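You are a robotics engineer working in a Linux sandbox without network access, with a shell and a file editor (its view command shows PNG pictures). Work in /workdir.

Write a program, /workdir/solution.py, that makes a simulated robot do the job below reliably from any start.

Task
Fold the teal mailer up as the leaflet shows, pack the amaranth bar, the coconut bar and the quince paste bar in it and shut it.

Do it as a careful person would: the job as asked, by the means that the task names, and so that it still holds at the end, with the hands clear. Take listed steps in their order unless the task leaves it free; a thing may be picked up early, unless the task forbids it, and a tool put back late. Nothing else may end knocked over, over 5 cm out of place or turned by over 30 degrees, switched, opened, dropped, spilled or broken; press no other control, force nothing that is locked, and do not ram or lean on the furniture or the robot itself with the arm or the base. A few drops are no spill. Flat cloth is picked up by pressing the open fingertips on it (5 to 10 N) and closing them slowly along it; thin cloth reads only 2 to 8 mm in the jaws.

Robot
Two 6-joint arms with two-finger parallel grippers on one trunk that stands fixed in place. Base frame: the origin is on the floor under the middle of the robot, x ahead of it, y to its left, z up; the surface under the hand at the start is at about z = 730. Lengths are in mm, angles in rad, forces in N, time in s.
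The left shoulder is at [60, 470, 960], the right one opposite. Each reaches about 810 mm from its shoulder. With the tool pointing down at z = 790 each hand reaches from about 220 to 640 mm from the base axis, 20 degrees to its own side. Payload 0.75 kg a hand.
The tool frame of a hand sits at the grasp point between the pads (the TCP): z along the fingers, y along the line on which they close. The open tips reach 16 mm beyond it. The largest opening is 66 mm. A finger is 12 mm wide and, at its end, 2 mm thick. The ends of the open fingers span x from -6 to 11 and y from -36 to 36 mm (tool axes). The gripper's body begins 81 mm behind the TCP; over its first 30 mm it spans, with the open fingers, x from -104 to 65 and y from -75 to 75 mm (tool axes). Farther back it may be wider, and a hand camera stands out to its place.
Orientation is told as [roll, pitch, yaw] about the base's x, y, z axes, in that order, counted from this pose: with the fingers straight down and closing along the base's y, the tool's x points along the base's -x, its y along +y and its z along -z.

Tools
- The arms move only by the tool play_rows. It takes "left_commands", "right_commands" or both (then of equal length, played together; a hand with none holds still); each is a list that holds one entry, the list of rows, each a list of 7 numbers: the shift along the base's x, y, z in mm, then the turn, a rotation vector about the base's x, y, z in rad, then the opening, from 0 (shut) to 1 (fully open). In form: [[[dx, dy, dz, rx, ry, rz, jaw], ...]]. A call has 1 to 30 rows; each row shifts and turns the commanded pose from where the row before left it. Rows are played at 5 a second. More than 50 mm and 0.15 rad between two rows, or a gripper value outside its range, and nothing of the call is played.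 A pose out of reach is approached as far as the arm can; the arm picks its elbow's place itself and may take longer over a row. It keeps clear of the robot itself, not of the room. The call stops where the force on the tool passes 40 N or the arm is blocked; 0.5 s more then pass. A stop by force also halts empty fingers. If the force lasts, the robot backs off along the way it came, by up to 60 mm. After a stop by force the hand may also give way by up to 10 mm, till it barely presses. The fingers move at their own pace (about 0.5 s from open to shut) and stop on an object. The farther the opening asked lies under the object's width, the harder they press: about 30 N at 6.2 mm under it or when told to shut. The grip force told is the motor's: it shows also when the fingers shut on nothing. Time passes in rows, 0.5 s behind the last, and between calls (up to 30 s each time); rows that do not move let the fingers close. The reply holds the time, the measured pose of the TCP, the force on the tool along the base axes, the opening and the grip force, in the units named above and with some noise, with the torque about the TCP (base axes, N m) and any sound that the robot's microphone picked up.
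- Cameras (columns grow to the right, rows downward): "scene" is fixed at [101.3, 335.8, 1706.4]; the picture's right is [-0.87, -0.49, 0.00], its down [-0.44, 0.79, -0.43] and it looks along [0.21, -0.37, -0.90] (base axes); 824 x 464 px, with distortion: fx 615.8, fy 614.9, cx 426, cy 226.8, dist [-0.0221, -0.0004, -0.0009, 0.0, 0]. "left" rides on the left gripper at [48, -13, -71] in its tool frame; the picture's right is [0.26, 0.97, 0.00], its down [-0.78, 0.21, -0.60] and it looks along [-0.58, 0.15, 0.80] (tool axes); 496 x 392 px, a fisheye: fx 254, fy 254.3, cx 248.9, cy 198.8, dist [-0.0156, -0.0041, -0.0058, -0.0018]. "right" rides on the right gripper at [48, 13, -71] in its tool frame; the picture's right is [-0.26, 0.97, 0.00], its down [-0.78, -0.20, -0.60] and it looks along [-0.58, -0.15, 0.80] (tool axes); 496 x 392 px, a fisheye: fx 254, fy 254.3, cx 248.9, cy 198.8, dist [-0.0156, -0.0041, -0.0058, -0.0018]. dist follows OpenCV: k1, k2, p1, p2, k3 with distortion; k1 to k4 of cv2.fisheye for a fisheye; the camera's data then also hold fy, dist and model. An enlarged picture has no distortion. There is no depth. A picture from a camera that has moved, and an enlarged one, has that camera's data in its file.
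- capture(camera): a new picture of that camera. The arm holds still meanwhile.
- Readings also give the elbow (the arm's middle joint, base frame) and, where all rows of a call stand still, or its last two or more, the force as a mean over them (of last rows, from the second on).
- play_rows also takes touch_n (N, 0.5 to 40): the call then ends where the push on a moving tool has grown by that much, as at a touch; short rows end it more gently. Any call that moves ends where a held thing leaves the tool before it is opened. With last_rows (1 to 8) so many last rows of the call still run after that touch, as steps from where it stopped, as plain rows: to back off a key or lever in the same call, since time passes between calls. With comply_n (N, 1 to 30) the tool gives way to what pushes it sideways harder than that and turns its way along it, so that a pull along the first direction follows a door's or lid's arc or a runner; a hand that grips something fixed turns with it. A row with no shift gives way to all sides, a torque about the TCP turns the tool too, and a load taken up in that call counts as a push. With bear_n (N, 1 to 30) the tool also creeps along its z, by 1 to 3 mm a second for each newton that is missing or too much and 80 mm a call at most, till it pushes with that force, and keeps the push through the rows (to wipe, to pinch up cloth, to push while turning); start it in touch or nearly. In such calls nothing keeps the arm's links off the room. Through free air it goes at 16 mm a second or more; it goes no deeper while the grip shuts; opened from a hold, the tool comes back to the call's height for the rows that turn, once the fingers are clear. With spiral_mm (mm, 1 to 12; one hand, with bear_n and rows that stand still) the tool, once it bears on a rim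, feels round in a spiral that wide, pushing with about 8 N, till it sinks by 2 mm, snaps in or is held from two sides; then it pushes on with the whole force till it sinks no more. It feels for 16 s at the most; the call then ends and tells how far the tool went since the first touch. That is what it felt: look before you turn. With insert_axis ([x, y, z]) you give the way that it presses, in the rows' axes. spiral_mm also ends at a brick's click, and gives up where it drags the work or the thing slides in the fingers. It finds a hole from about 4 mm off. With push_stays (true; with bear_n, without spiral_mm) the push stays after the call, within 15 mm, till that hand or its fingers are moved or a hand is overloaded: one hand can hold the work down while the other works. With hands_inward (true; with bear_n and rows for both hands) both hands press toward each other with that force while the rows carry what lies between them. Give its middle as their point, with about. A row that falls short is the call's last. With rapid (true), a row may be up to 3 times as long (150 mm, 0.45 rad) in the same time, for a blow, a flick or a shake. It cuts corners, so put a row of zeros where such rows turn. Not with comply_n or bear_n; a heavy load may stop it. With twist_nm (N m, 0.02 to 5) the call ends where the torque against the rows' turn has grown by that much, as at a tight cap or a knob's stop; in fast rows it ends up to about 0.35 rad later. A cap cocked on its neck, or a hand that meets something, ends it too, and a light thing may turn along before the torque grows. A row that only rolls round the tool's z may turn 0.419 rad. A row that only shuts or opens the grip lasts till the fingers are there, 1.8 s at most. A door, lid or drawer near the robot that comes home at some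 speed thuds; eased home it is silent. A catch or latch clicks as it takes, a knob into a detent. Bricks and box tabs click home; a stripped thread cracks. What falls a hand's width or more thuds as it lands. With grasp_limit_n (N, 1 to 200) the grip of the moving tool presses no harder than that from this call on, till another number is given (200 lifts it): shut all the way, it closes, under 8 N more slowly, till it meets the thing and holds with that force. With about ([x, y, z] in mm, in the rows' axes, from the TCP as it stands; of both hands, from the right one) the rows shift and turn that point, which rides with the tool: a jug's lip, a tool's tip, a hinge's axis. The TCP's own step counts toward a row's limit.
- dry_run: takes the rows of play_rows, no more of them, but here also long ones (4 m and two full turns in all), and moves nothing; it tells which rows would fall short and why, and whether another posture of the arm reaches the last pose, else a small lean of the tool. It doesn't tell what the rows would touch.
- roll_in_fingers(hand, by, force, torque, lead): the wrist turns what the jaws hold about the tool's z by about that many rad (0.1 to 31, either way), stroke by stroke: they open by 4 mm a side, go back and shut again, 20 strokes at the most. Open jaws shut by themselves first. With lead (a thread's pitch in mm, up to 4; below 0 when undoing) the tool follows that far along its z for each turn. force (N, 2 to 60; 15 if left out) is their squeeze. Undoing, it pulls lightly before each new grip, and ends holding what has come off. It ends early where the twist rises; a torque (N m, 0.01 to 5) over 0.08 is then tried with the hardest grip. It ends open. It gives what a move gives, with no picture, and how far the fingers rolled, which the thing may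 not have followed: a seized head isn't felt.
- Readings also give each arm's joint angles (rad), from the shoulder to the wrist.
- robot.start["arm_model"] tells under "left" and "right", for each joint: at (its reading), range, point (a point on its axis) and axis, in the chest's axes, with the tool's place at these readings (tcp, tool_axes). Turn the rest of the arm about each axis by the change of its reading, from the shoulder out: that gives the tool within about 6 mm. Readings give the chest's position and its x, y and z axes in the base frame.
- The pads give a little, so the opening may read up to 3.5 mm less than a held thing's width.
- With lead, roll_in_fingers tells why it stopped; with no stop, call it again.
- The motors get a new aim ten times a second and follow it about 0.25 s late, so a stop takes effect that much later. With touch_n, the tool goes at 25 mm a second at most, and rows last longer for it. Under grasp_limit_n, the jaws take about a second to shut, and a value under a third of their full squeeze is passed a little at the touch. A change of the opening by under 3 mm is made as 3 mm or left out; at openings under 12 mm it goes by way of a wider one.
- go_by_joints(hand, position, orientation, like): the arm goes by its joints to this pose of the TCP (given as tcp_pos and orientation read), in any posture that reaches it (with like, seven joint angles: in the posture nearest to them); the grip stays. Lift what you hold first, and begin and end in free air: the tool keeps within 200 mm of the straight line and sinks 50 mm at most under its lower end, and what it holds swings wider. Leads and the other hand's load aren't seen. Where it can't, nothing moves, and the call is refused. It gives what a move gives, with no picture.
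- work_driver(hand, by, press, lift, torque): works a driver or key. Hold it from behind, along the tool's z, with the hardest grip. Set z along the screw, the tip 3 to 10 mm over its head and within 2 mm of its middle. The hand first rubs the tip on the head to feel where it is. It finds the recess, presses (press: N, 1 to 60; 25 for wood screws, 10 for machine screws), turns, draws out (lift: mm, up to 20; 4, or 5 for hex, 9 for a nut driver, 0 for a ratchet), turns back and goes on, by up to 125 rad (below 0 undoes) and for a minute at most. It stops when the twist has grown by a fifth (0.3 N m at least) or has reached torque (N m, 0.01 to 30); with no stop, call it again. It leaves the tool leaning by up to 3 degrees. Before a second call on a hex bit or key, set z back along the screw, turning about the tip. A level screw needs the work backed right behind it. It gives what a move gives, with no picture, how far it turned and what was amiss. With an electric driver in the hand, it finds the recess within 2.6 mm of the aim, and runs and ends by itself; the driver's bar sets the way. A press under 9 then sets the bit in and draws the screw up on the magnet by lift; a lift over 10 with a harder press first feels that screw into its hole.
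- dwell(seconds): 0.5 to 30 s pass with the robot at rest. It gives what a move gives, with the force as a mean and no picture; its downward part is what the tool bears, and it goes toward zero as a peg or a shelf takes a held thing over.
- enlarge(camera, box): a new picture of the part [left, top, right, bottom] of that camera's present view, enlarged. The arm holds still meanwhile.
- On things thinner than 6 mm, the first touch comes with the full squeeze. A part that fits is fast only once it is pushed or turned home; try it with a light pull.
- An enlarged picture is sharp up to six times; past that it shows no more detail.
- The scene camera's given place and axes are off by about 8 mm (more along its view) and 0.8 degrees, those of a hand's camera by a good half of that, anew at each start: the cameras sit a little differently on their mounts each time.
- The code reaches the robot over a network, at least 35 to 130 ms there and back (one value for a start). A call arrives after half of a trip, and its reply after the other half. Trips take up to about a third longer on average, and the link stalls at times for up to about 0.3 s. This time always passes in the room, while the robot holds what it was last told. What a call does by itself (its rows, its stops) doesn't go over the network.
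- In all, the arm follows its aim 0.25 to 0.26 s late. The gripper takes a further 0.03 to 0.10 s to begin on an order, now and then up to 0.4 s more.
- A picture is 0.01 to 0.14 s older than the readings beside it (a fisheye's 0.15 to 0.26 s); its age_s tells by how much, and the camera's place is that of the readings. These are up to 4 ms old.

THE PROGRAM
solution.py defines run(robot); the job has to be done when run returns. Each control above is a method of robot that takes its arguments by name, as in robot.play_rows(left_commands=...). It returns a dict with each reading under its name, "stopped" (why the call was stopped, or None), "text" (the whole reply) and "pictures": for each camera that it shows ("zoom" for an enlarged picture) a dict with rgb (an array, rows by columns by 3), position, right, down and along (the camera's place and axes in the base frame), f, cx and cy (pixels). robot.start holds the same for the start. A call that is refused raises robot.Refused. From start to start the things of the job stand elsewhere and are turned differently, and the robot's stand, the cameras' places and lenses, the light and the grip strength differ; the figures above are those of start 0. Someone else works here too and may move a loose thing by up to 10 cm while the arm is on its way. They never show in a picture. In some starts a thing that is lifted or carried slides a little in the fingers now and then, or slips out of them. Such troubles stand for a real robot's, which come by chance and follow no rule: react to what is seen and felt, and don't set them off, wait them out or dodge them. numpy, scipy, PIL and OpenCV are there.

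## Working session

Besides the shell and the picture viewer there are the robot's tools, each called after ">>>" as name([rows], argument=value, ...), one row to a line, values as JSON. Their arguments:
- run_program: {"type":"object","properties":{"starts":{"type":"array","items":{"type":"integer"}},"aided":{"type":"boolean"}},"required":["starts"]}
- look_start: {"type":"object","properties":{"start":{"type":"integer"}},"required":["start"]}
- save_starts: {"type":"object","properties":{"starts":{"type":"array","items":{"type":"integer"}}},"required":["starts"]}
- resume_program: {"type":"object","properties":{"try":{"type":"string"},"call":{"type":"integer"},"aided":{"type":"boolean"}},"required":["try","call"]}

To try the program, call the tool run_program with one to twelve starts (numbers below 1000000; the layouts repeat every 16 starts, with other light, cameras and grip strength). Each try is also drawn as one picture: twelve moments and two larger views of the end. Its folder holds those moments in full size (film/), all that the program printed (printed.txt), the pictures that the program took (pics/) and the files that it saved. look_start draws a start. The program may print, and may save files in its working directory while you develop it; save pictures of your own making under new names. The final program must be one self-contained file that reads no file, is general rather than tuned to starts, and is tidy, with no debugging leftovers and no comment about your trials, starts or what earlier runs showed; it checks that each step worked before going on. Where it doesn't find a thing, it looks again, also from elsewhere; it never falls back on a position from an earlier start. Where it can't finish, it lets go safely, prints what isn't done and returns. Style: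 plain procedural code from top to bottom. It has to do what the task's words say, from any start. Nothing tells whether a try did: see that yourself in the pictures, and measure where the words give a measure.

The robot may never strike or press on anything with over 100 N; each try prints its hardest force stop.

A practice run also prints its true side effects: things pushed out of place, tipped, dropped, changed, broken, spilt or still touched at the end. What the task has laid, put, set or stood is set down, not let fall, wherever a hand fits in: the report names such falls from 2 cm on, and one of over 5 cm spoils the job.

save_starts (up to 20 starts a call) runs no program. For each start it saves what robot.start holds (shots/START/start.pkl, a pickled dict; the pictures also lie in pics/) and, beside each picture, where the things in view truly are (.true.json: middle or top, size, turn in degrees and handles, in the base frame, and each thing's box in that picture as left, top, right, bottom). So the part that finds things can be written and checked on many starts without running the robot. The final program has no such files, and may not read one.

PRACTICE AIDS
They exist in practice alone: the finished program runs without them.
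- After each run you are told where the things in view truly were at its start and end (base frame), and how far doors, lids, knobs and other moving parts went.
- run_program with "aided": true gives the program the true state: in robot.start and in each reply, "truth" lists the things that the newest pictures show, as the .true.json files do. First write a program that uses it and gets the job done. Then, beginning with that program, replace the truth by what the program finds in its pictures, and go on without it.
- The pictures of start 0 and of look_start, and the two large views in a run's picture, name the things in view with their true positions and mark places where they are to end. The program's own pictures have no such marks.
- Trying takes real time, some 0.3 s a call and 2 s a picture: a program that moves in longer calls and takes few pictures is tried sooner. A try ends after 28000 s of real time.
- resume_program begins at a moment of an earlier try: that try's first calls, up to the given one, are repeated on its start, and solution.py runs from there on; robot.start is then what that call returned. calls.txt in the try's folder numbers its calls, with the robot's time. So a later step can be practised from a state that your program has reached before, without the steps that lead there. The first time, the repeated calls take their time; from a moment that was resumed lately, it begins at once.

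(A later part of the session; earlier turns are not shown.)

```bash
cd /workdir; cat src/f_fold.py src/h_lid.py
```

```text
# ---------------------------------------------------------------- fingers on panels

def toe(turn, jaw):
    """From between the fingers' ends to the lowest corner of the lower finger."""
    corners = np.array([(x, y * (jaw * OPENING / 2 + .5), 0) for x in (-5, 5) for y in (-1, 1)]) @ turn.T
    weights = np.exp(2 * (corners[:, 2].min() - corners[:, 2]))
    return weights @ corners / weights.sum()


def hold(hand, spot, turn, force):
    """Press the shut fingertips on a flat part of the mailer."""
    travel(hand, at(*own(hand, *spot)) - 95 * turn[:, 2], turn, 0)
    look(hand)
    point = at(*own(hand, *spot, HALF_CARD))
    place_tip(hand, point - 9 * turn[:, 2], tries=1)
    touch_down(hand, point - toe(turn, 0), force)


def panel_axes(panel, angles):
    """The directions from a panel's crease to its far edge, and out of its inner face."""
    frame = box.turn @ panel_frames({**box.angles, **angles})[panel][0]
    return frame @ np.cross(UP, PANELS[panel].axis), frame[:, 2]


def toe_to_edge(hand, panel, edge, force):
    """Set the lower finger on the table outside an edge and slide it in till it pushes on the edge."""
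    arm, out = arms[hand], box.turn @ np.cross(UP, PANELS[panel].axis)
    reach, foot = toe(arm.turn, arm.jaw), np.array([*on_panel(panel, edge)[:2], table_height()])
    place_tip(hand, foot + 8 * out + 8 * UP - reach)
    arm.offset = arm.offset + (foot[2] - reach[2] - touch_down(hand, foot + 8 * out - reach, 2.5)) * UP
    play({hand: rows_to(hand, push=-6 * UP) + rows_to(hand, foot - reach, push=-2.5 * out - 6 * UP, step=4)
          + rows_to(hand, push=-force * out - 6 * UP)})


def prise(hand, creases, panel, edge, top, force):
    """Push on a flat panel's edge and carry it up; once it has slipped off, it stays a little raised."""
    toe_to_edge(hand, panel, edge, force)
    reach, rows = toe(arms[hand].turn, arms[hand].jaw), []
    for part in np.linspace(0, 1, 7)[1:]:
        angles = {crease: part * top / len(creases) for crease in creases}
        tip, (out, normal) = on_panel(panel, edge, angles) - reach, panel_axes(panel, angles)
        rows += rows_to(hand, tip, push=force * (.2 * part * normal - (1 + .3 * part) * out), step=6)
    play({hand: rows})
    shot(hand, 'prising')  #D
    move(hand, tip + 12 * (out - normal), push=np.zeros(3), step=14)
    shot(hand, 'prised')  #D


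def behind(hand, panel, edge, angles, depth):
    """Where the fingertips are when the lower finger reaches `depth` behind a panel's edge."""
    arm, (out, normal) = arms[hand], panel_axes(panel, angles)
    along = out * (arm.turn[:, 2] @ out) + normal * (arm.turn[:, 2] @ normal)
    point = on_panel(panel, edge, angles) + depth * (unit(along) if along @ normal < 0 else -out)
    return np.array([*point[:2], max(point[2], box.centre[2] + 1)]) - toe(arm.turn, arm.jaw)


def beside(hand, panel, edge, depth, gap):
    """The same for the panel as it is, but `gap` farther out."""
    return behind(hand, panel, edge, {}, depth) + gap * box.turn @ np.cross(UP, PANELS[panel].axis)


def swing(hand, panel, edge, poses, depths, force, step):
    """Lead the lower finger behind a panel's edge through these sets of crease angles."""
    play({hand: [row for angles, depth in zip(poses, np.broadcast_to(depths, len(poses)))
                 for row in rows_to(hand, behind(hand, panel, edge, angles, depth),
                                    push=force * panel_axes(panel, angles)[1], step=step)]})


def touching(panel, point, angles, turn, gap=0, fingers=(-1, 1)):
    """Where a finger's end is, or both shut, when it lies against a panel's outside and ends over this point."""
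    edges = np.array([(x, side * y, -up) for up in range(0, 64, 3) for side in fingers
                      for x in (-5 - .339 * up, 5 + .209 * up) for y in (.088 * up, 1 + .408 * up)])
    edges = edges @ turn.T @ box.turn @ panel_frames({**box.angles, **angles})[panel][0] + point
    over = edges[inside(PANELS[panel].outline, edges), 2]
    return on_panel(panel, point - (over.max(initial=0) + HALF_CARD + gap) * UP, angles)


# ---------------------------------------------------------------- the tuck flap, the front and the back

SPRING_BACK = .62                               # how much of a farther bend stays in a crease


def survey_edge(panel, edge, gap, height, crease, low, high, step):
    """Bring the right hand over a panel's edge, on its outside, and measure a crease from there."""
    place_tip(RIGHT, beside(RIGHT, panel, edge, 0, gap) + height * UP, tries=1, step=20)
    return measure(RIGHT, crease, low, high, step)


def crease_flap(name, edge, turn_at, prising, top, seconds, wanted):
    """With the right hand, prise a flap up and bend it over till it stays at the wanted angle."""
    travel(RIGHT, on_panel(name, prising[0]) + 50 * UP - toe(turn_at(0), 1), turn_at(0), 1)
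    angle = measure(RIGHT, name, 0, 100)
    for _ in range(8):
        if angle > wanted - 6:
            return
        if angle < 7:
            prise(RIGHT, [name], name, *prising)
            box.angles[name] = 10
            angle = survey_edge(name, edge, 12, 45, name, 0, 40, 2)
            continue
        arms[RIGHT].turn = turn_at(angle)
        if angle < 12:
            toe_to_edge(RIGHT, name, edge, 4)
        else:
            place_tip(RIGHT, beside(RIGHT, name, edge, 12, 8), tries=1)
        for part in np.array_split(np.linspace(angle + 8, top, 14), 2):
            arms[RIGHT].turn = turn_at(part[0])
            swing(RIGHT, name, edge, [{name: stop} for stop in part], 12, 4, 9)
        shot(RIGHT, 'bent')  #D
        wait(seconds)
        swing(RIGHT, name, edge - 2 * UP, [{name: stop} for stop in np.linspace(top - 10, wanted - 18, 6)], 10, 0, 14)
        lift(RIGHT, 45)
        box.angles[name] = wanted
        angle = measure(RIGHT, name, 0, 100)
        if angle > wanted / 2:
            top = min(top + (wanted - angle) / SPRING_BACK, 175)
    if angle < wanted - 6:
        raise Amiss(f'the {name} flap does not stay up')


def crease_tuck():
    """Crease the tuck flap to just under square: so it will press on the front wall and hold the lid shut."""
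    slide_to(TUCK_PLACE, FLAT_SPOTS)
    hold(LEFT, (-14, 133), tool(LEFT, 34, -20, -120), 16)
    turn, edge = tool(RIGHT, 28, 0, 180, (8, 90)), np.array([42, 262.9, -HALF_CARD])
    crease_flap('tuck', edge, lambda angle: turn, (edge - (19, 0, 0), 44, 9), 138, .5, 74)
    lift(LEFT, 40)


def lift_back():
    """Bend the back wall so far that the lid's end stays off the table."""
    slide_to(TUCK_PLACE, SIDE_SPOTS + [(0, 0)])
    hold(LEFT, (25, -4), tool(LEFT, 25, 0, -150), 14)
    turn, edge = tool(RIGHT, 25, 0, 180, (18, 90)), np.array([30, 211.4, -HALF_CARD])
    travel(RIGHT, on_panel('lid', edge) + box.turn @ [0, 26, 68] - toe(turn, 1), turn, 1)
    look(RIGHT)
    if box.angles.get('back', 0) < 4:
        prise(RIGHT, ['back'], 'lid', edge, 38, 4)
        box.angles['back'] = 7
    first = survey_edge('lid', edge, 20, 68, 'back', 0, 30, 2)
    move(RIGHT, beside(RIGHT, 'lid', edge, 0, 18), beside(RIGHT, 'lid', edge, 18, 14), step=14)
    angles = np.interp(range(9), [0, 4, 8], [first, first + 20, 70])
    swing(RIGHT, 'lid', edge, [{'back': angle, 'lid': min(10, angle - first)} for angle in angles], 18, 1.5, 14)
    shot(RIGHT, 'bent')  #D
    swing(RIGHT, 'lid', edge, [{'back': angle} for angle in (60, 50, 42)], 18, 0, 25)
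    lift(RIGHT, 50)
    box.angles['back'] = 26
    if measure(RIGHT, 'back', 0, 50, 2) < 17:
        raise Amiss('the back wall has not come up')
    lift(LEFT, 70)
    stand_aside()


def raise_front():
    slide_to(FRONT_PLACE, SIDE_SPOTS)
    hold(LEFT, (25, 35), tool(LEFT, 28, 15, -150), 15)
    move(LEFT, push=box.turn @ [0, -6, -15])
    edge = np.array([42, -110.1, -HALF_CARD])

    def turn_at(angle):
        return tool(RIGHT, 8, 0, 0, (14 if angle < 70 else 19, -90))

    crease_flap('front', edge, turn_at, (edge - (64, 0, 0), 42, 17), 138, 30, 85)
    lift(LEFT, 90)


def bend_back(turn, jaw, top, seconds):
    """Get the right hand behind the lid's end, lead it over till the back wall is at this angle, and let it return."""
    edge, first, lid = np.array([15, 211.4, -HALF_CARD]), box.angles['back'], box.angles.get('lid', 0)
    move(RIGHT, turn=turn, jaw=jaw)
    start = beside(RIGHT, 'lid', edge, 18, 15 - 7 * jaw)
    place_tip(RIGHT, start - 65 * turn[:, 2], tries=1)
    place_tip(RIGHT, start, tries=1)
    angles = np.linspace(first, top, int((top - first) / 8))
    swing(RIGHT, 'lid', edge, [{'back': angle, 'lid': lid + min(10, (angle - first) / 3)} for angle in angles],
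          np.interp(angles, [60, 110], [17, 26]), 1.5, 14)
    shot(RIGHT, 'bent')  #D
    for _ in range(2):
        wait(seconds / 2)
    rest = SPRING_BACK * (top - 14)
    swing(RIGHT, 'lid', edge - 2 * UP, [{'back': angle} for angle in np.linspace(top - 3, rest + 3, 6)], 18, 0, 20)
    lift(RIGHT, 82)                             # clear of the tuck flap, for the fingers to shut
    box.angles.update(back=rest, lid=max(lid, (top - 100) / 5))
    return measure(RIGHT, 'back', 20, 110, 3)


def raise_back():
    """Only a single finger gets behind the low lid; higher up, the tuck flap would jam between open fingers."""
    slide_to(EAR_PLACE, SIDE_SPOTS)
    hold(LEFT, (125, -10), tool(LEFT, 40, 0, 0), 14)
    turn = tool(RIGHT, 41, 0, 0, (8, 90))
    travel(RIGHT, at(110, 60, 190), turn, 1)
    travel(RIGHT, on_panel('lid', (15, 211, 0)) + box.turn @ [0, -25, -10] - 70 * turn[:, 2], turn)
    look(RIGHT)
    if box.angles['back'] < 42:
        bend_back(turn, 1, 92, 6)
    for top in (146, 151, 156):
        if bend_back(tool(RIGHT, 45, 0, 0, (8, 90)), 0, top, 40) > 72:
            stand_aside(RIGHT)
            lift(LEFT, 90)
            return
    raise Amiss('the back wall does not stay up')


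# ---------------------------------------------------------------- the lid

def fold_wing(hand):
    """Push a wing round with the shut fingers, which turn along with it."""
    hold_front(OTHER[hand], LID_PLACE)
    name = hand + ' wing'

    def pose(angle, give=0, gap=0):
        toward = np.interp(angle, [20, 130], [30, -16])
        turn = tool(hand, 64, toward, 88 + toward)
        return touching(name, own(hand, 110, 148), {name: angle, 'lid': box.angles['lid'] + give}, turn, gap), turn

    for _ in range(3):
        tip, turn = pose(0, 0, 10)
        travel(hand, at(*own(hand, 220, 40, 150)), turn, 0)
        travel(hand, tip - 40 * turn[:, 2], turn)
        measure(hand, 'lid', -18, 18, 3)
        place_tip(hand, *pose(0, 0, 10), tries=1)
        stops = ((0, 0), (20, 8), (45, 10), (70, 7), (90, 3), (115, -2), (140, -6), (158, -8))
        play({hand: [row for stop in stops for row in rows_to(hand, *pose(*stop), step=9)]})
        shot(hand, 'bent')  #D
        wait(15)
        move(hand, *[pose(angle, -4, 3)[0] for angle in (135, 110, 85)], step=12)
        draw_back(hand, 70)
        box.angles[name] = 95
        if measure(hand, name, 0, 100, 5) > 85:
            return stand_by(hand)
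    raise Amiss(f'the {name} does not stay folded')


def open_lid():
    """Bend the lid back by a wing's edge, so that a hand fits into the box."""
    hold_front(RIGHT, LID_PLACE)
    turn = tool(LEFT, 64, 0, 88)

    def against(lid, gap=0):
        return on_panel('left wing', own(LEFT, 131 + gap, 168), {'lid': lid}) + 20 * turn[:, 2]

    travel(LEFT, against(box.angles['lid'], 12) - 90 * turn[:, 2], turn, 0)
    first = measure(LEFT, 'lid', -50, 20, 3)
    place_tip(LEFT, against(first, 12), tries=1)
    move(LEFT, *map(against, np.linspace(first, -88, 9)), step=9)
    shot(LEFT, 'bent')  #D
    wait(5)
    move(LEFT, *[against(lid, 5) for lid in np.linspace(-88, -30, 4)], step=12)
    draw_back(LEFT, 90)
    box.angles['lid'] = -45
    if measure(LEFT, 'lid', -70, 20, 3) > -36:
        raise Amiss('the lid does not stay open')
    stand_by(LEFT)
    hold_front(RIGHT, PACK_PLACE)
    let_go_front()
    stand_aside(RIGHT)


def tip_lid():
    """Push the wide open lid forward till it stays leaning over the box."""
    turn, first = tool(RIGHT, 64, 15, -75), box.angles['lid'] - 10

    def against(lid, gap=0):
        return touching('lid', (40, 185, 0), {'lid': lid}, turn, gap)

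    travel(RIGHT, against(first, 8) - 110 * turn[:, 2], turn, 0)
    look(RIGHT)
    place_tip(RIGHT, against(first, 8), tries=1)
    move(RIGHT, *map(against, np.linspace(first, 74, 9)), step=10)
    shot(RIGHT, 'tipped')  #D
    move(RIGHT, *[against(lid, 4) for lid in (52, 30)], step=12)
    draw_back(RIGHT, 80)
    box.angles['lid'] = 29
    if measure(RIGHT, 'lid', -10, 45, 3) < 14:
        raise Amiss('the lid does not stay forward')


def astride_lid(lid, tuck, wider=0):
    """The pose with one finger's end on the lid and the other's on the tuck flap."""
    angles = {'lid': lid, 'tuck': tuck}
    back, front = (on_panel(name, (10, y, -HALF_CARD), angles) for name, y in (('lid', 176), ('tuck', 235)))
    span = (back - front) @ box.turn
    width, slope = np.linalg.norm(span) + wider, np.degrees(np.arctan2(span[2], span[1]))
    turn = tool(RIGHT, np.interp(lid, [30, 70], [28, 6]), 0, 0, (slope, -90))
    return back + turn[:, 1] * width / 2, turn, min(width / OPENING, 1)


def on_lid(lid):
    """The pose with one finger's end on the lid and the other well outside the front wall."""
    turn = tool(RIGHT, 6, 0, 0, (9, -90))
    return on_panel('lid', (10, 176, -HALF_CARD), {'lid': lid}) + turn[:, 1] * 29, turn, 58 / OPENING


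def closing_poses():
    """From just over the lid as it stands: bend the tuck flap in, lead it behind the front wall, press the lid down."""
    lid, tuck = box.angles['lid'], box.angles['tuck']
    if lid > 64:
        return [on_lid(angle) for angle in (lid - 6, 82, 90)]
    stops = [*np.linspace((lid, tuck), (46, 119), 4)[1:], (55, 119), (63, 119), (70, 116)]
    return [astride_lid(lid, tuck, 8), *[astride_lid(*stop) for stop in stops], *map(on_lid, (75, 83, 90))]


def shut_lid():
    """Lead the lid down between the open fingers and keep it down till its crease has eased."""
    if not lies_at(PACK_PLACE, 16, 6):
        hold_front(RIGHT, PACK_PLACE)
        let_go_front()
    press_wall(LEFT, 55, 14)
    shot(LEFT, 'holding', ['left top'])  #D
    if box.angles['lid'] < 14:
        tip_lid()
    tip, turn, jaw = closing_poses()[0]
    travel(RIGHT, at(130, 10, 200), turn, jaw)
    travel(RIGHT, tip - 15 * turn[:, 2] + 38 * UP, turn)
    measure(RIGHT, 'lid', 0, 90, 3)
    (first, *poses), ahead = closing_poses(), np.zeros(3)
    place_tip(RIGHT, *first, tries=1)
    box.angles.update(lid=42, tuck=76)          # as they spring back, should the lid not go down
    for tip, turn, jaw in poses:
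        move(RIGHT, tip + ahead, turn=turn, jaw=jaw, step=5)
        lag = tip - tip_pose(RIGHT)[0]
        shot(RIGHT, f'lid, lag {np.round(lag @ box.turn)}', ['lid', 'tuck'])  #D
        if lag[2] < -7:
            raise Amiss('something is in the way of the lid')
        ahead = np.clip(ahead + .6 * lag, -5, 5)
    move(RIGHT, push=-8 * UP)
    shot(RIGHT, 'down')  #D
    shot(LEFT, 'holding', ['left top'])  #D
    leave_wall(LEFT)
    shot(LEFT, 'left', ['left top'])  #D
    wait(30)
    move(RIGHT, push=np.zeros(3))
    lift(RIGHT, 28, 6)
    draw_back(RIGHT, 70)
    look(RIGHT, [{'lid': lid, 'tuck': 90 if lid > 64 else 76} for lid in range(30, 94, 3)])
    if box.angles['lid'] < 84:
        raise Amiss('the lid does not stay shut')
    stand_aside()
```

```bash
cd /workdir; cat src/g_sides.py src/i_bars.py
```

```text
# ---------------------------------------------------------------- holding the mailer by its front wall

def stand_by(hand):
    travel(hand, at(*own(hand, 200, -35, 160)), tool(hand, 30, 0, 135))


def let_go_front():
    if world.holder:
        hand, world.holder = world.holder, None
        move(hand, push=np.zeros(3))
        set_jaw(hand, .4)
        draw_back(hand, 110)
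        stand_by(hand)


def grip_front(hand):
    """Take the front wall between the fingers, near this hand's end of it."""
    turn, spot = tool(hand, 37, 0, 180, (2, -90)), own(hand, 31, -97.5)
    travel(hand, at(*own(hand, 120, -70, 150)), turn, .5)
    travel(hand, on_panel('front', spot) - 50 * turn[:, 2], turn)
    look(hand)
    place_tip(hand, on_panel('front', spot), tries=1)
    world.holder = hand
    set_jaw(hand, 0, grasp_limit_n=30)
    if not 1 < world.reply[hand + '_width'] < 5:
        raise Amiss('the fingers have missed the front wall')
    box.centre = box.centre + (on_panel('front', spot) - on_panel('front', spot, {'front': 87})) * [1, 1, 0]
    box.angles['front'] = 87


def hold_front(hand, place):
    """Hold the mailer down by its front wall, and first slide it to this place unless it lies there."""
    if world.holder != hand:
        if SIDE[hand] * off_place(place)[1] < -.2:              # this hand's end has swung toward the robot
            hold_front(OTHER[hand], place)
        let_go_front()
        grip_front(hand)
    if not lies_at(place, 12, 4):
        shift, angle = off_place(place)
        grip, turn = tip_pose(hand, arms[hand].joints)[0] - box.centre, about_z(angle)
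        move(hand, push=np.zeros(3))
        move(hand, box.centre + shift + turn @ grip, turn=turn @ arms[hand].turn, step=8)
        box.centre, box.turn = box.centre + shift, turn @ box.turn
    if not arms[hand].push.any():
        move(hand, push=-12 * UP)


# ---------------------------------------------------------------- the ears

def fold_ear(hand, end):
    """Push an ear round with the shut fingers, far enough for it to stay square."""
    name, top = f'{hand} {end} ear', 155
    hold_front(OTHER[hand], EAR_PLACE)
    turn = tool(hand, 45, -27, -54) if end == 'back' else tool(hand, 43, -10, -50)

    def place(angle, gap=0):
        height = 51.5 + np.interp(angle, [30, 110], [12, 34])
        return touching(name, own(hand, 118, height if end == 'back' else -height), {name: angle}, turn, gap)

    travel(hand, place(0, 8) - 70 * turn[:, 2], turn, 0)
    look(hand)
    place_tip(hand, place(0, 8), tries=1)
    move(hand, *map(place, np.linspace(0, top, 8)), step=9)
    shot(hand, 'bent')  #D
    wait(15)
    move(hand, *[place(angle, 3) for angle in (130, 105, 80)], step=12)
    draw_back(hand, 70)
    box.angles[name] = 90
    if end == 'back':
        measure(hand, 'back', 60, 95, 3)
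    if measure(hand, name, 0, 90, 6) < 65:
        raise Amiss(f'the {name} does not stay folded')


def straighten_back(hand):
    """Bring the back wall upright again by a push on the lid."""
    hold_front(OTHER[hand], EAR_PLACE)
    turn = tool(hand, 48, 0, 0, (4, 90))

    def against(angle, gap=0):
        return touching('lid', own(hand, 38, 195), {'back': angle}, turn, gap)

    travel(hand, at(*own(hand, 170, 70, 190)), turn, 0)
    travel(hand, against(60, 6) - 45 * turn[:, 2], turn)
    place_tip(hand, against(60, 6), tries=1)
    move(hand, *map(against, (70, 80, 91)), step=9)
    move(hand, against(78, 3), step=12)
    draw_back(hand, 60)
    box.angles['back'] = 85
    measure(hand, 'back', 60, 100, 3)
    travel(hand, at(*own(hand, 190, 30, 190)), turn)


# ---------------------------------------------------------------- the side walls

# The stages of drawing an inner wall home: the grip, the pull outward and downward, and how long it lasts.
PINCHES = [(14, 0, 22, 1), (14, 8, 27, 1), (20, 10, 27, 1), (20, 10, 27, 20)]


def rolled(hand, outer, roll):
    return {hand + ' outer': outer, hand + ' top': .35 * roll, hand + ' inner': .65 * roll}


def latched(hand):
    return {hand + ' outer': 90, hand + ' top': 81, hand + ' inner': 98}


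def raise_side(hand):
    """Prise the side's free edge off the table, get behind it and crease the side wall."""
    hold_front(OTHER[hand], SIDE_PLACES[hand])
    inner, edge = hand + ' inner', own(hand, 205.6, -27, -HALF_CARD)
    for force in (11, 13, 15, 15, None):
        travel(hand, at(*own(hand, 205, -27, 70)), tool(hand, 10, 0, 90), .6)
        measure(hand, inner, 0, 40)
        if in_box(on_panel(inner, edge))[2] > 7:
            break
        if not force:
            raise Amiss(f'the {hand} side does not lift off the table')
        prise(hand, [hand + ' top', inner], inner, edge, 56, force)
        box.angles[inner] = 12
    arms[hand].turn = tool(hand, 19, 0, 85, (3, -90))
    move(hand, beside(hand, inner, edge, 15, 14) + 25 * UP, beside(hand, inner, edge, 15, 14), step=14)
    poses = [(0, 12), (11, 23), (22, 32), (34, 32), (45, 32), (60, 32), (75, 34), (90, 35), (90, 43)]
    swing(hand, inner, edge, [rolled(hand, *pose) for pose in poses], 15, 1.5, 12)
    shot(hand, 'up')  #D
    wait(3)
    swing(hand, inner, edge - 3 * UP, [rolled(hand, *pose) for pose in ((88, 35), (70, 33), (45, 30))], 12, 0, 16)
    lift(hand, 40)
    box.angles.update(rolled(hand, 50, 30))
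    look(hand, [rolled(hand, outer, roll) for outer in range(0, 71, 5) for roll in (5, 20, 35)])
    if box.angles[hand + ' outer'] < 25:
        raise Amiss(f'the {hand} side has not come up')


def leading(hand, outer, roll, gap=0):
    """The pose in which the inner finger's end lies on the side's inner wall, folded so far."""
    turn = tool(hand, 20, 0, 90, (np.interp(outer, [50, 86], [2, 10]), -90))
    end = touching(hand + ' inner', own(hand, 161, -18), rolled(hand, outer, roll), turn, gap, (SIDE[hand],))
    return end - SIDE[hand] * turn[:, 1] * 14, turn, 28 / OPENING


def astride_wall(hand, x, z, width, lean):
    """The pose with the inner finger's end at this place and the outer finger outside the side wall."""
    turn = tool(hand, lean, 0, 90, (10, -90))
    return at(*own(hand, x, -18, z)) - SIDE[hand] * turn[:, 1] * width / 2, turn, width / OPENING


def wall_stands(hand):
    """Look at a side from over it: whether its wall stands upright."""
    travel(hand, at(*own(hand, 115, -38, 135)), tool(hand, 20, 0, 90, (10, -90)), 28 / OPENING)
    rolls = (60, 90, 120) if hand in box.rolled_over else (20, 35)
    look(hand, [latched(hand)] + [rolled(hand, outer, roll) for outer in range(36, 61, 8) for roll in rolls])
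    return box.angles[hand + ' outer'] > 80


def bear_down(hand, pose, push):
    """Move on astride the side wall, pushing with this force (outward, upward)."""
    play({hand: rows_to(hand, *astride_wall(hand, *pose), push=box.turn @ own(hand, push[0], 0, push[1]), step=4)},
         grasp_limit_n=14)
    shot(hand, 'plunge')  #D
    if tip_pose(hand)[0][2] > astride_wall(hand, *pose)[0][2] + 8:
        raise Amiss(f'the {hand} inner wall does not give')


def lead_over(hand):
    """Stand an open side up with the inner finger and lead it round the wall's top, so close that the upper crease bends first."""
    tip, turn, jaw = leading(hand, 35, 25, 12)
    travel(hand, tip + box.turn @ own(hand, 22, 0, 60), turn, jaw)
    place_tip(hand, tip, tries=1)
    play({hand: [row for pose in ((50, 30), (70, 35), (86, 42)) for row in rows_to(hand, *leading(hand, *pose), step=9)]})
    shot(hand, 'landed')  #D
    for angle, radius, force in ((40, 15, 9), (68, 17, 8), (96, 22, 7)):
        cos, sin = np.cos(np.radians(angle)), np.sin(np.radians(angle))
        bear_down(hand, (83 - radius * sin, 59 + radius * cos, 34, 20), (-force * cos, -force * sin))
    bear_down(hand, (65, 45, 28, 14), (0, -8))


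def prop_up(hand):
    """Stand a side that is already rolled over up with the outer finger."""
    turn, name = tool(hand, 23, 0, 90, (10, -90)), hand + ' outer'

    def under(outer, gap=0):
        point = on_panel(name, own(hand, np.interp(outer, [50, 90], [138, 131]), -18, -2.5), {name: outer})
        return point + box.turn @ own(hand, gap, 0) + SIDE[hand] * turn[:, 1] * 30

    first = min(box.angles[name], 50)
    travel(hand, under(first, 9) - 70 * turn[:, 2], turn, 60 / OPENING)
    place_tip(hand, under(first, 9), tries=1)
    move(hand, *map(under, np.linspace(first, 92, 5)), step=6)
    shot(hand, 'propped')  #D
    bear_down(hand, (61, 57, 27, 20), (-2, -3))
    bear_down(hand, (65, 45, 23, 14), (-2, -6))


def roll_in(hand):
    """Roll a side's inner wall down over the ears and pinch the two walls together till the tab clicks into the floor."""
    clicks = world.clicks
    if hand in box.rolled_over:
        prop_up(hand)
    else:
        lead_over(hand)
        box.rolled_over.add(hand)
    for *pose, force in ((69, 38, 21, 6, 7), (63, 30, 26, 3, 4), (56, 13, 30, 0, 2)):
        bear_down(hand, pose, (0, -force))
    play({hand: rows_to(hand, at(*own(hand, 77, -22, 16)), jaw=.2, push=np.zeros(3), step=2) + rows_to(hand) * 2},
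         grasp_limit_n=30)
    shot(hand, 'snapped')  #D
    move(hand, at(*own(hand, 80, -20, 18)), step=3)
    for grip, outward, down, seconds in PINCHES:
        if world.clicks == clicks:
            set_jaw(hand, 0, grasp_limit_n=grip)
            move(hand, push=box.turn @ own(hand, outward, 0, -down))
            wait(seconds)
            shot(hand, 'pinch', [hand + ' top'])  #D
    move(hand, push=np.zeros(3))
    set_jaw(hand, .4)
    box.angles.update(latched(hand) if world.clicks > clicks else rolled(hand, 50, 110))
    anchor(hand)
    move(hand, at(*own(hand, 80, -32, 75)), at(*own(hand, 110, -40, 120)), step=14)


def roll_side(hand):
    """Roll a side in; if its wall stands but no click was heard, press it home from above."""
    hold_front(OTHER[hand], SIDE_PLACES[hand])
    clicks = world.clicks
    for tries_left in (2, 1, 0):
        if wall_stands(hand) and world.clicks == clicks:
            press_wall(hand, 40, 18)
            shot(hand, 'pressed', [hand + ' top'])  #D
            leave_wall(hand)
            wall_stands(hand)
        if box.angles[hand + ' outer'] > 80:
            break
        if not tries_left:
            raise Amiss(f'the {hand} wall has sprung open')
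        roll_in(hand)
    box.angles.update({**latched(hand), hand + ' front ear': 90, hand + ' back ear': 90, 'front': 88, 'back': 88})
    box.locked.update(name for name in box.angles if name.startswith(hand))
    stand_by(hand)


def lean_lid():
    """Push the lid back a little by the tuck flap's edge: its wing overhangs the way of the side wall."""
    hold_front(RIGHT, SIDE_PLACES[LEFT])
    turn = tool(LEFT, 25, 0, 30)

    def against(lid, gap=0):
        return on_panel('tuck', (-38, 265 + gap, 0), {'lid': lid}) + 14 * turn[:, 2]

    travel(LEFT, at(-150, -35, 160), turn, 0)
    first = measure(LEFT, 'lid', -20, 20, 2)
    if first > -1:
        place_tip(LEFT, against(first, 14), tries=1)
        move(LEFT, *map(against, np.linspace(first, -25, 4)), step=9)
        shot(LEFT, 'bent')  #D
        move(LEFT, against(0, 10), at(-150, -35, 160), step=14)
        box.angles['lid'] = -4
        if measure(LEFT, 'lid', -20, 20, 2) > 3:
            raise Amiss('the lid does not stay back')


def press_wall(hand, lean, force):
    """Press the open fingers, leant outward, on the top of this hand's side wall: edge-on, so that they can't catch in it."""
    turn = tool(hand, lean, 0, 180)
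    travel(hand, at(*own(hand, 175, -20, 130)), turn, .7)
    travel(hand, at(*own(hand, 120, 4, 105)), turn)
    look(hand)
    tip = at(*own(hand, 80.5, 4, 60.5)) - toe(turn, 0)
    place_tip(hand, tip + 7 * UP)
    if touch_down(hand, tip, force) < tip[2] - 12:
        raise Amiss(f'the {hand} wall does not bear the fingers')


def leave_wall(hand):
    move(hand, push=np.zeros(3))
    move(hand, at(*own(hand, 92, 4, 80)), at(*own(hand, 150, -10, 125)), step=12)


# ---------------------------------------------------------------- finding the bars

BAR_HEIGHT = 16.
# From where the left camera looks over the table: x, y, the hand's lean and the side to which it leans.
OUTLOOKS = [(440, 130, 0, 90), (440, 220, 0, 90), (520, 150, 25, 130), (320, 170, 0, 130), (450, 30, 22, 120), (300, 40, 0, 150)]
BARS = {'amaranth bar': SimpleNamespace(size=np.array([90., 36]), grip=8, hues=(.55, 9), end_hue=.9),
        'coconut bar': SimpleNamespace(size=np.array([90., 32]), grip=8, hues=(-9, -.15), end_hue=-.45),
        'quince paste bar': SimpleNamespace(size=np.array([80., 36]), grip=4.5, hues=(-.2, 9), end_hue=.35)}


def level_of(name):
    """How many bars lie under this one."""
    return 1 + level_of(world.set_on[name]) if name in world.set_on else 0


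def rectangle(pose, size):
    return pose[:2] + np.array([(-.5, -.5), (.5, -.5), (.5, .5), (-.5, .5)]) * size @ about_z(pose[2])[:2, :2].T


def cells_under(polygons):
    cells = np.zeros(GRID.shape[:2], np.uint8)
    for polygon in polygons:
        cv2.fillPoly(cells, [np.round((polygon - GRID[0, 0])[:, ::-1] / GRID_STEP).astype(np.int32)], 1)
    return cells > 0


def bar_cells(name, pose, margin):
    return cells_under([rectangle(pose, BARS[name].size + margin)])


def footprint(size, yaw):
    """A rectangle's share of each cell, on a small grid round its middle."""
    cells = (np.stack(np.indices((41, 41)), -1) - 20) * GRID_STEP @ about_z(yaw)[:2, :2]
    return np.clip((np.divide(size, 2) - np.abs(cells)) / GRID_STEP + .5, 0, 1).prod(2).astype(np.float32)


def frame(outer, inner, yaw):
    """Weights that take the mean over a rectangle without its middle."""
    weights = footprint(outer, yaw) - footprint(inner, yaw)
    return weights / weights.sum()


def summed(image, pattern):
    return cv2.filter2D(image.astype(np.float32), -1, pattern, borderType=cv2.BORDER_CONSTANT)


def fit_bar(picture, camera, colour, size, start):
    """Refine a bar's x, y, yaw and height over the table; gives them and the share of its outline that fits."""
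    rim = np.array([(u, v, 0, 0, np.sign(v), 0) for v in (-.5, .5) for u in np.linspace(-.42, .42, 10)]
                   + [(u, v, 0, np.sign(u), 0, 0) for u in (-.5, .5) for v in np.linspace(-.35, .35, 6)]) * [*size, 1, 1, 1, 1]

    def outline(x):
        points, out = rim[:, :3] @ about_z(x[2]).T + [x[0], x[1], table_height() + x[3]], rim[:, 3:] @ about_z(x[2]).T
        points[:, 2] += BAR_HEIGHT * (((camera[0] - points) * out).sum(1) < 0)
        pixels = project(picture, points, camera)
        tangent = project(picture, points + np.cross(UP, out), camera) - pixels
        return pixels, np.column_stack([-tangent[:, 1], tangent[:, 0]]) / np.linalg.norm(tangent, axis=1)[:, None]

    def misses(x):
        return ((outline(x)[0] - targets) * outward).sum(1)[found] / scale

    distance = np.linalg.norm([*start[:2], table_height() + start[3]] - camera[0])
    scale, pose = picture['f'] / distance, start
    for reach in (10, 5, 2.5):
        pixels, outward = outline(pose)
        ways = find_edges(colour, pixels, outward, np.full(len(rim), max(reach * scale, 2.5)))
        targets = pixels + outward * np.nan_to_num(ways)[:, None]
        found = ~np.isnan(ways) & (sample(picture['free'], (targets + 2 * outward)[None])[0] > distance)
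        pose = least_squares(lambda x: np.r_[misses(x), (x - start) / [20, 20, .2, 3]], pose,
                             loss='cauchy', x_scale=[1, 1, .02, 2]).x
    return pose, (np.abs(misses(pose)) < .8 + 1 / scale).sum() / len(rim)


def laid_out(image, picture, camera, height):
    return from_above(np.where(picture['free'] < 9999, np.nan, image).astype(np.float32), picture, camera, height)


def bare_table(picture, camera):
    """Per cell: 1 where the picture shows the bare table or the mailer, 0 where something else, nan where nothing."""
    channels = np.array(picture['channels'])
    bright = np.log(channels.mean(0) + 30)
    even = cv2.morphologyEx(bright, cv2.MORPH_GRADIENT, np.ones((3, 3))) < .13
    grey = np.ptp(channels, axis=0) < .14 * (channels.max(0) + 25)
    return laid_out((even & grey) | (picture['teal'][1] > .2), picture, camera, table_height())


def hue_of(picture):
    _, green, blue = picture['channels']
    return (green - blue) / picture['warm'][0].clip(1)


def bar_colour(picture, name):
    """Per pixel: the amount and the share of warm colour, where it has one of this bar's hues."""
    hue, (low, high) = hue_of(picture), BARS[name].hues
    return [image * ((hue > low) & (hue < high)) for image in picture['warm']]


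def bar_in(picture, camera, name, expected):
    """A bar's x, y, yaw and height in a picture, and a mark for them: about 1.3 for a clear view, 0 if it is not seen.

    It is sought on the `expected` number of bars, on one and on none."""
    bar, colour = BARS[name], bar_colour(picture, name)
    cluttered = np.nan_to_num(1 - bare_table(picture, camera), nan=.4)
    yaws, found = np.radians(np.arange(0, 180, 10)), [(None, 0)]
    for level in {expected, 1, 0}:
        amount, share, yellow = (np.nan_to_num(laid_out(image, picture, camera, table_height() + (level + .7) * BAR_HEIGHT))
                                 for image in (*colour, hue_of(picture) * colour[0]))
        scores = [summed(share.clip(0, .4), frame((86, 35), (62, 19), yaw) - frame((112, 57), (96, 43), yaw))
                  - .2 * summed(cluttered, frame((135, 85), (115, 65), yaw)) for yaw in yaws]
        best = np.max(scores, 0) * (np.linalg.norm(GRID - camera[0][:2], axis=2) < 380)
        for cell in map(tuple, np.argwhere((best > .08) & (best == cv2.dilate(best, np.ones((13, 13), np.uint8))))):
            yaw = yaws[np.argmax([score[cell] for score in scores])]
            ends, label = frame((80, 22), (56, 22), yaw), frame((36, 12), (0, 0), yaw)
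            end_hue = summed(yellow, ends)[cell] / max(summed(amount, ends)[cell], 1)
            if (bar is min(BARS.values(), key=lambda bar: abs(bar.end_hue - end_hue))
                    and summed(share, label)[cell] < .8 * summed(share, ends)[cell]):
                pose, fitting = fit_bar(picture, camera, colour, bar.size, np.array([*GRID[cell], yaw, level * BAR_HEIGHT]))
                if abs(pose[3] - level * BAR_HEIGHT) < 20:
                    found.append((pose, fitting + best[cell] - .1 * (level != expected)))
    pose, mark = max(found, key=lambda pair: pair[1])
    return pose, mark * (mark > .8)
```

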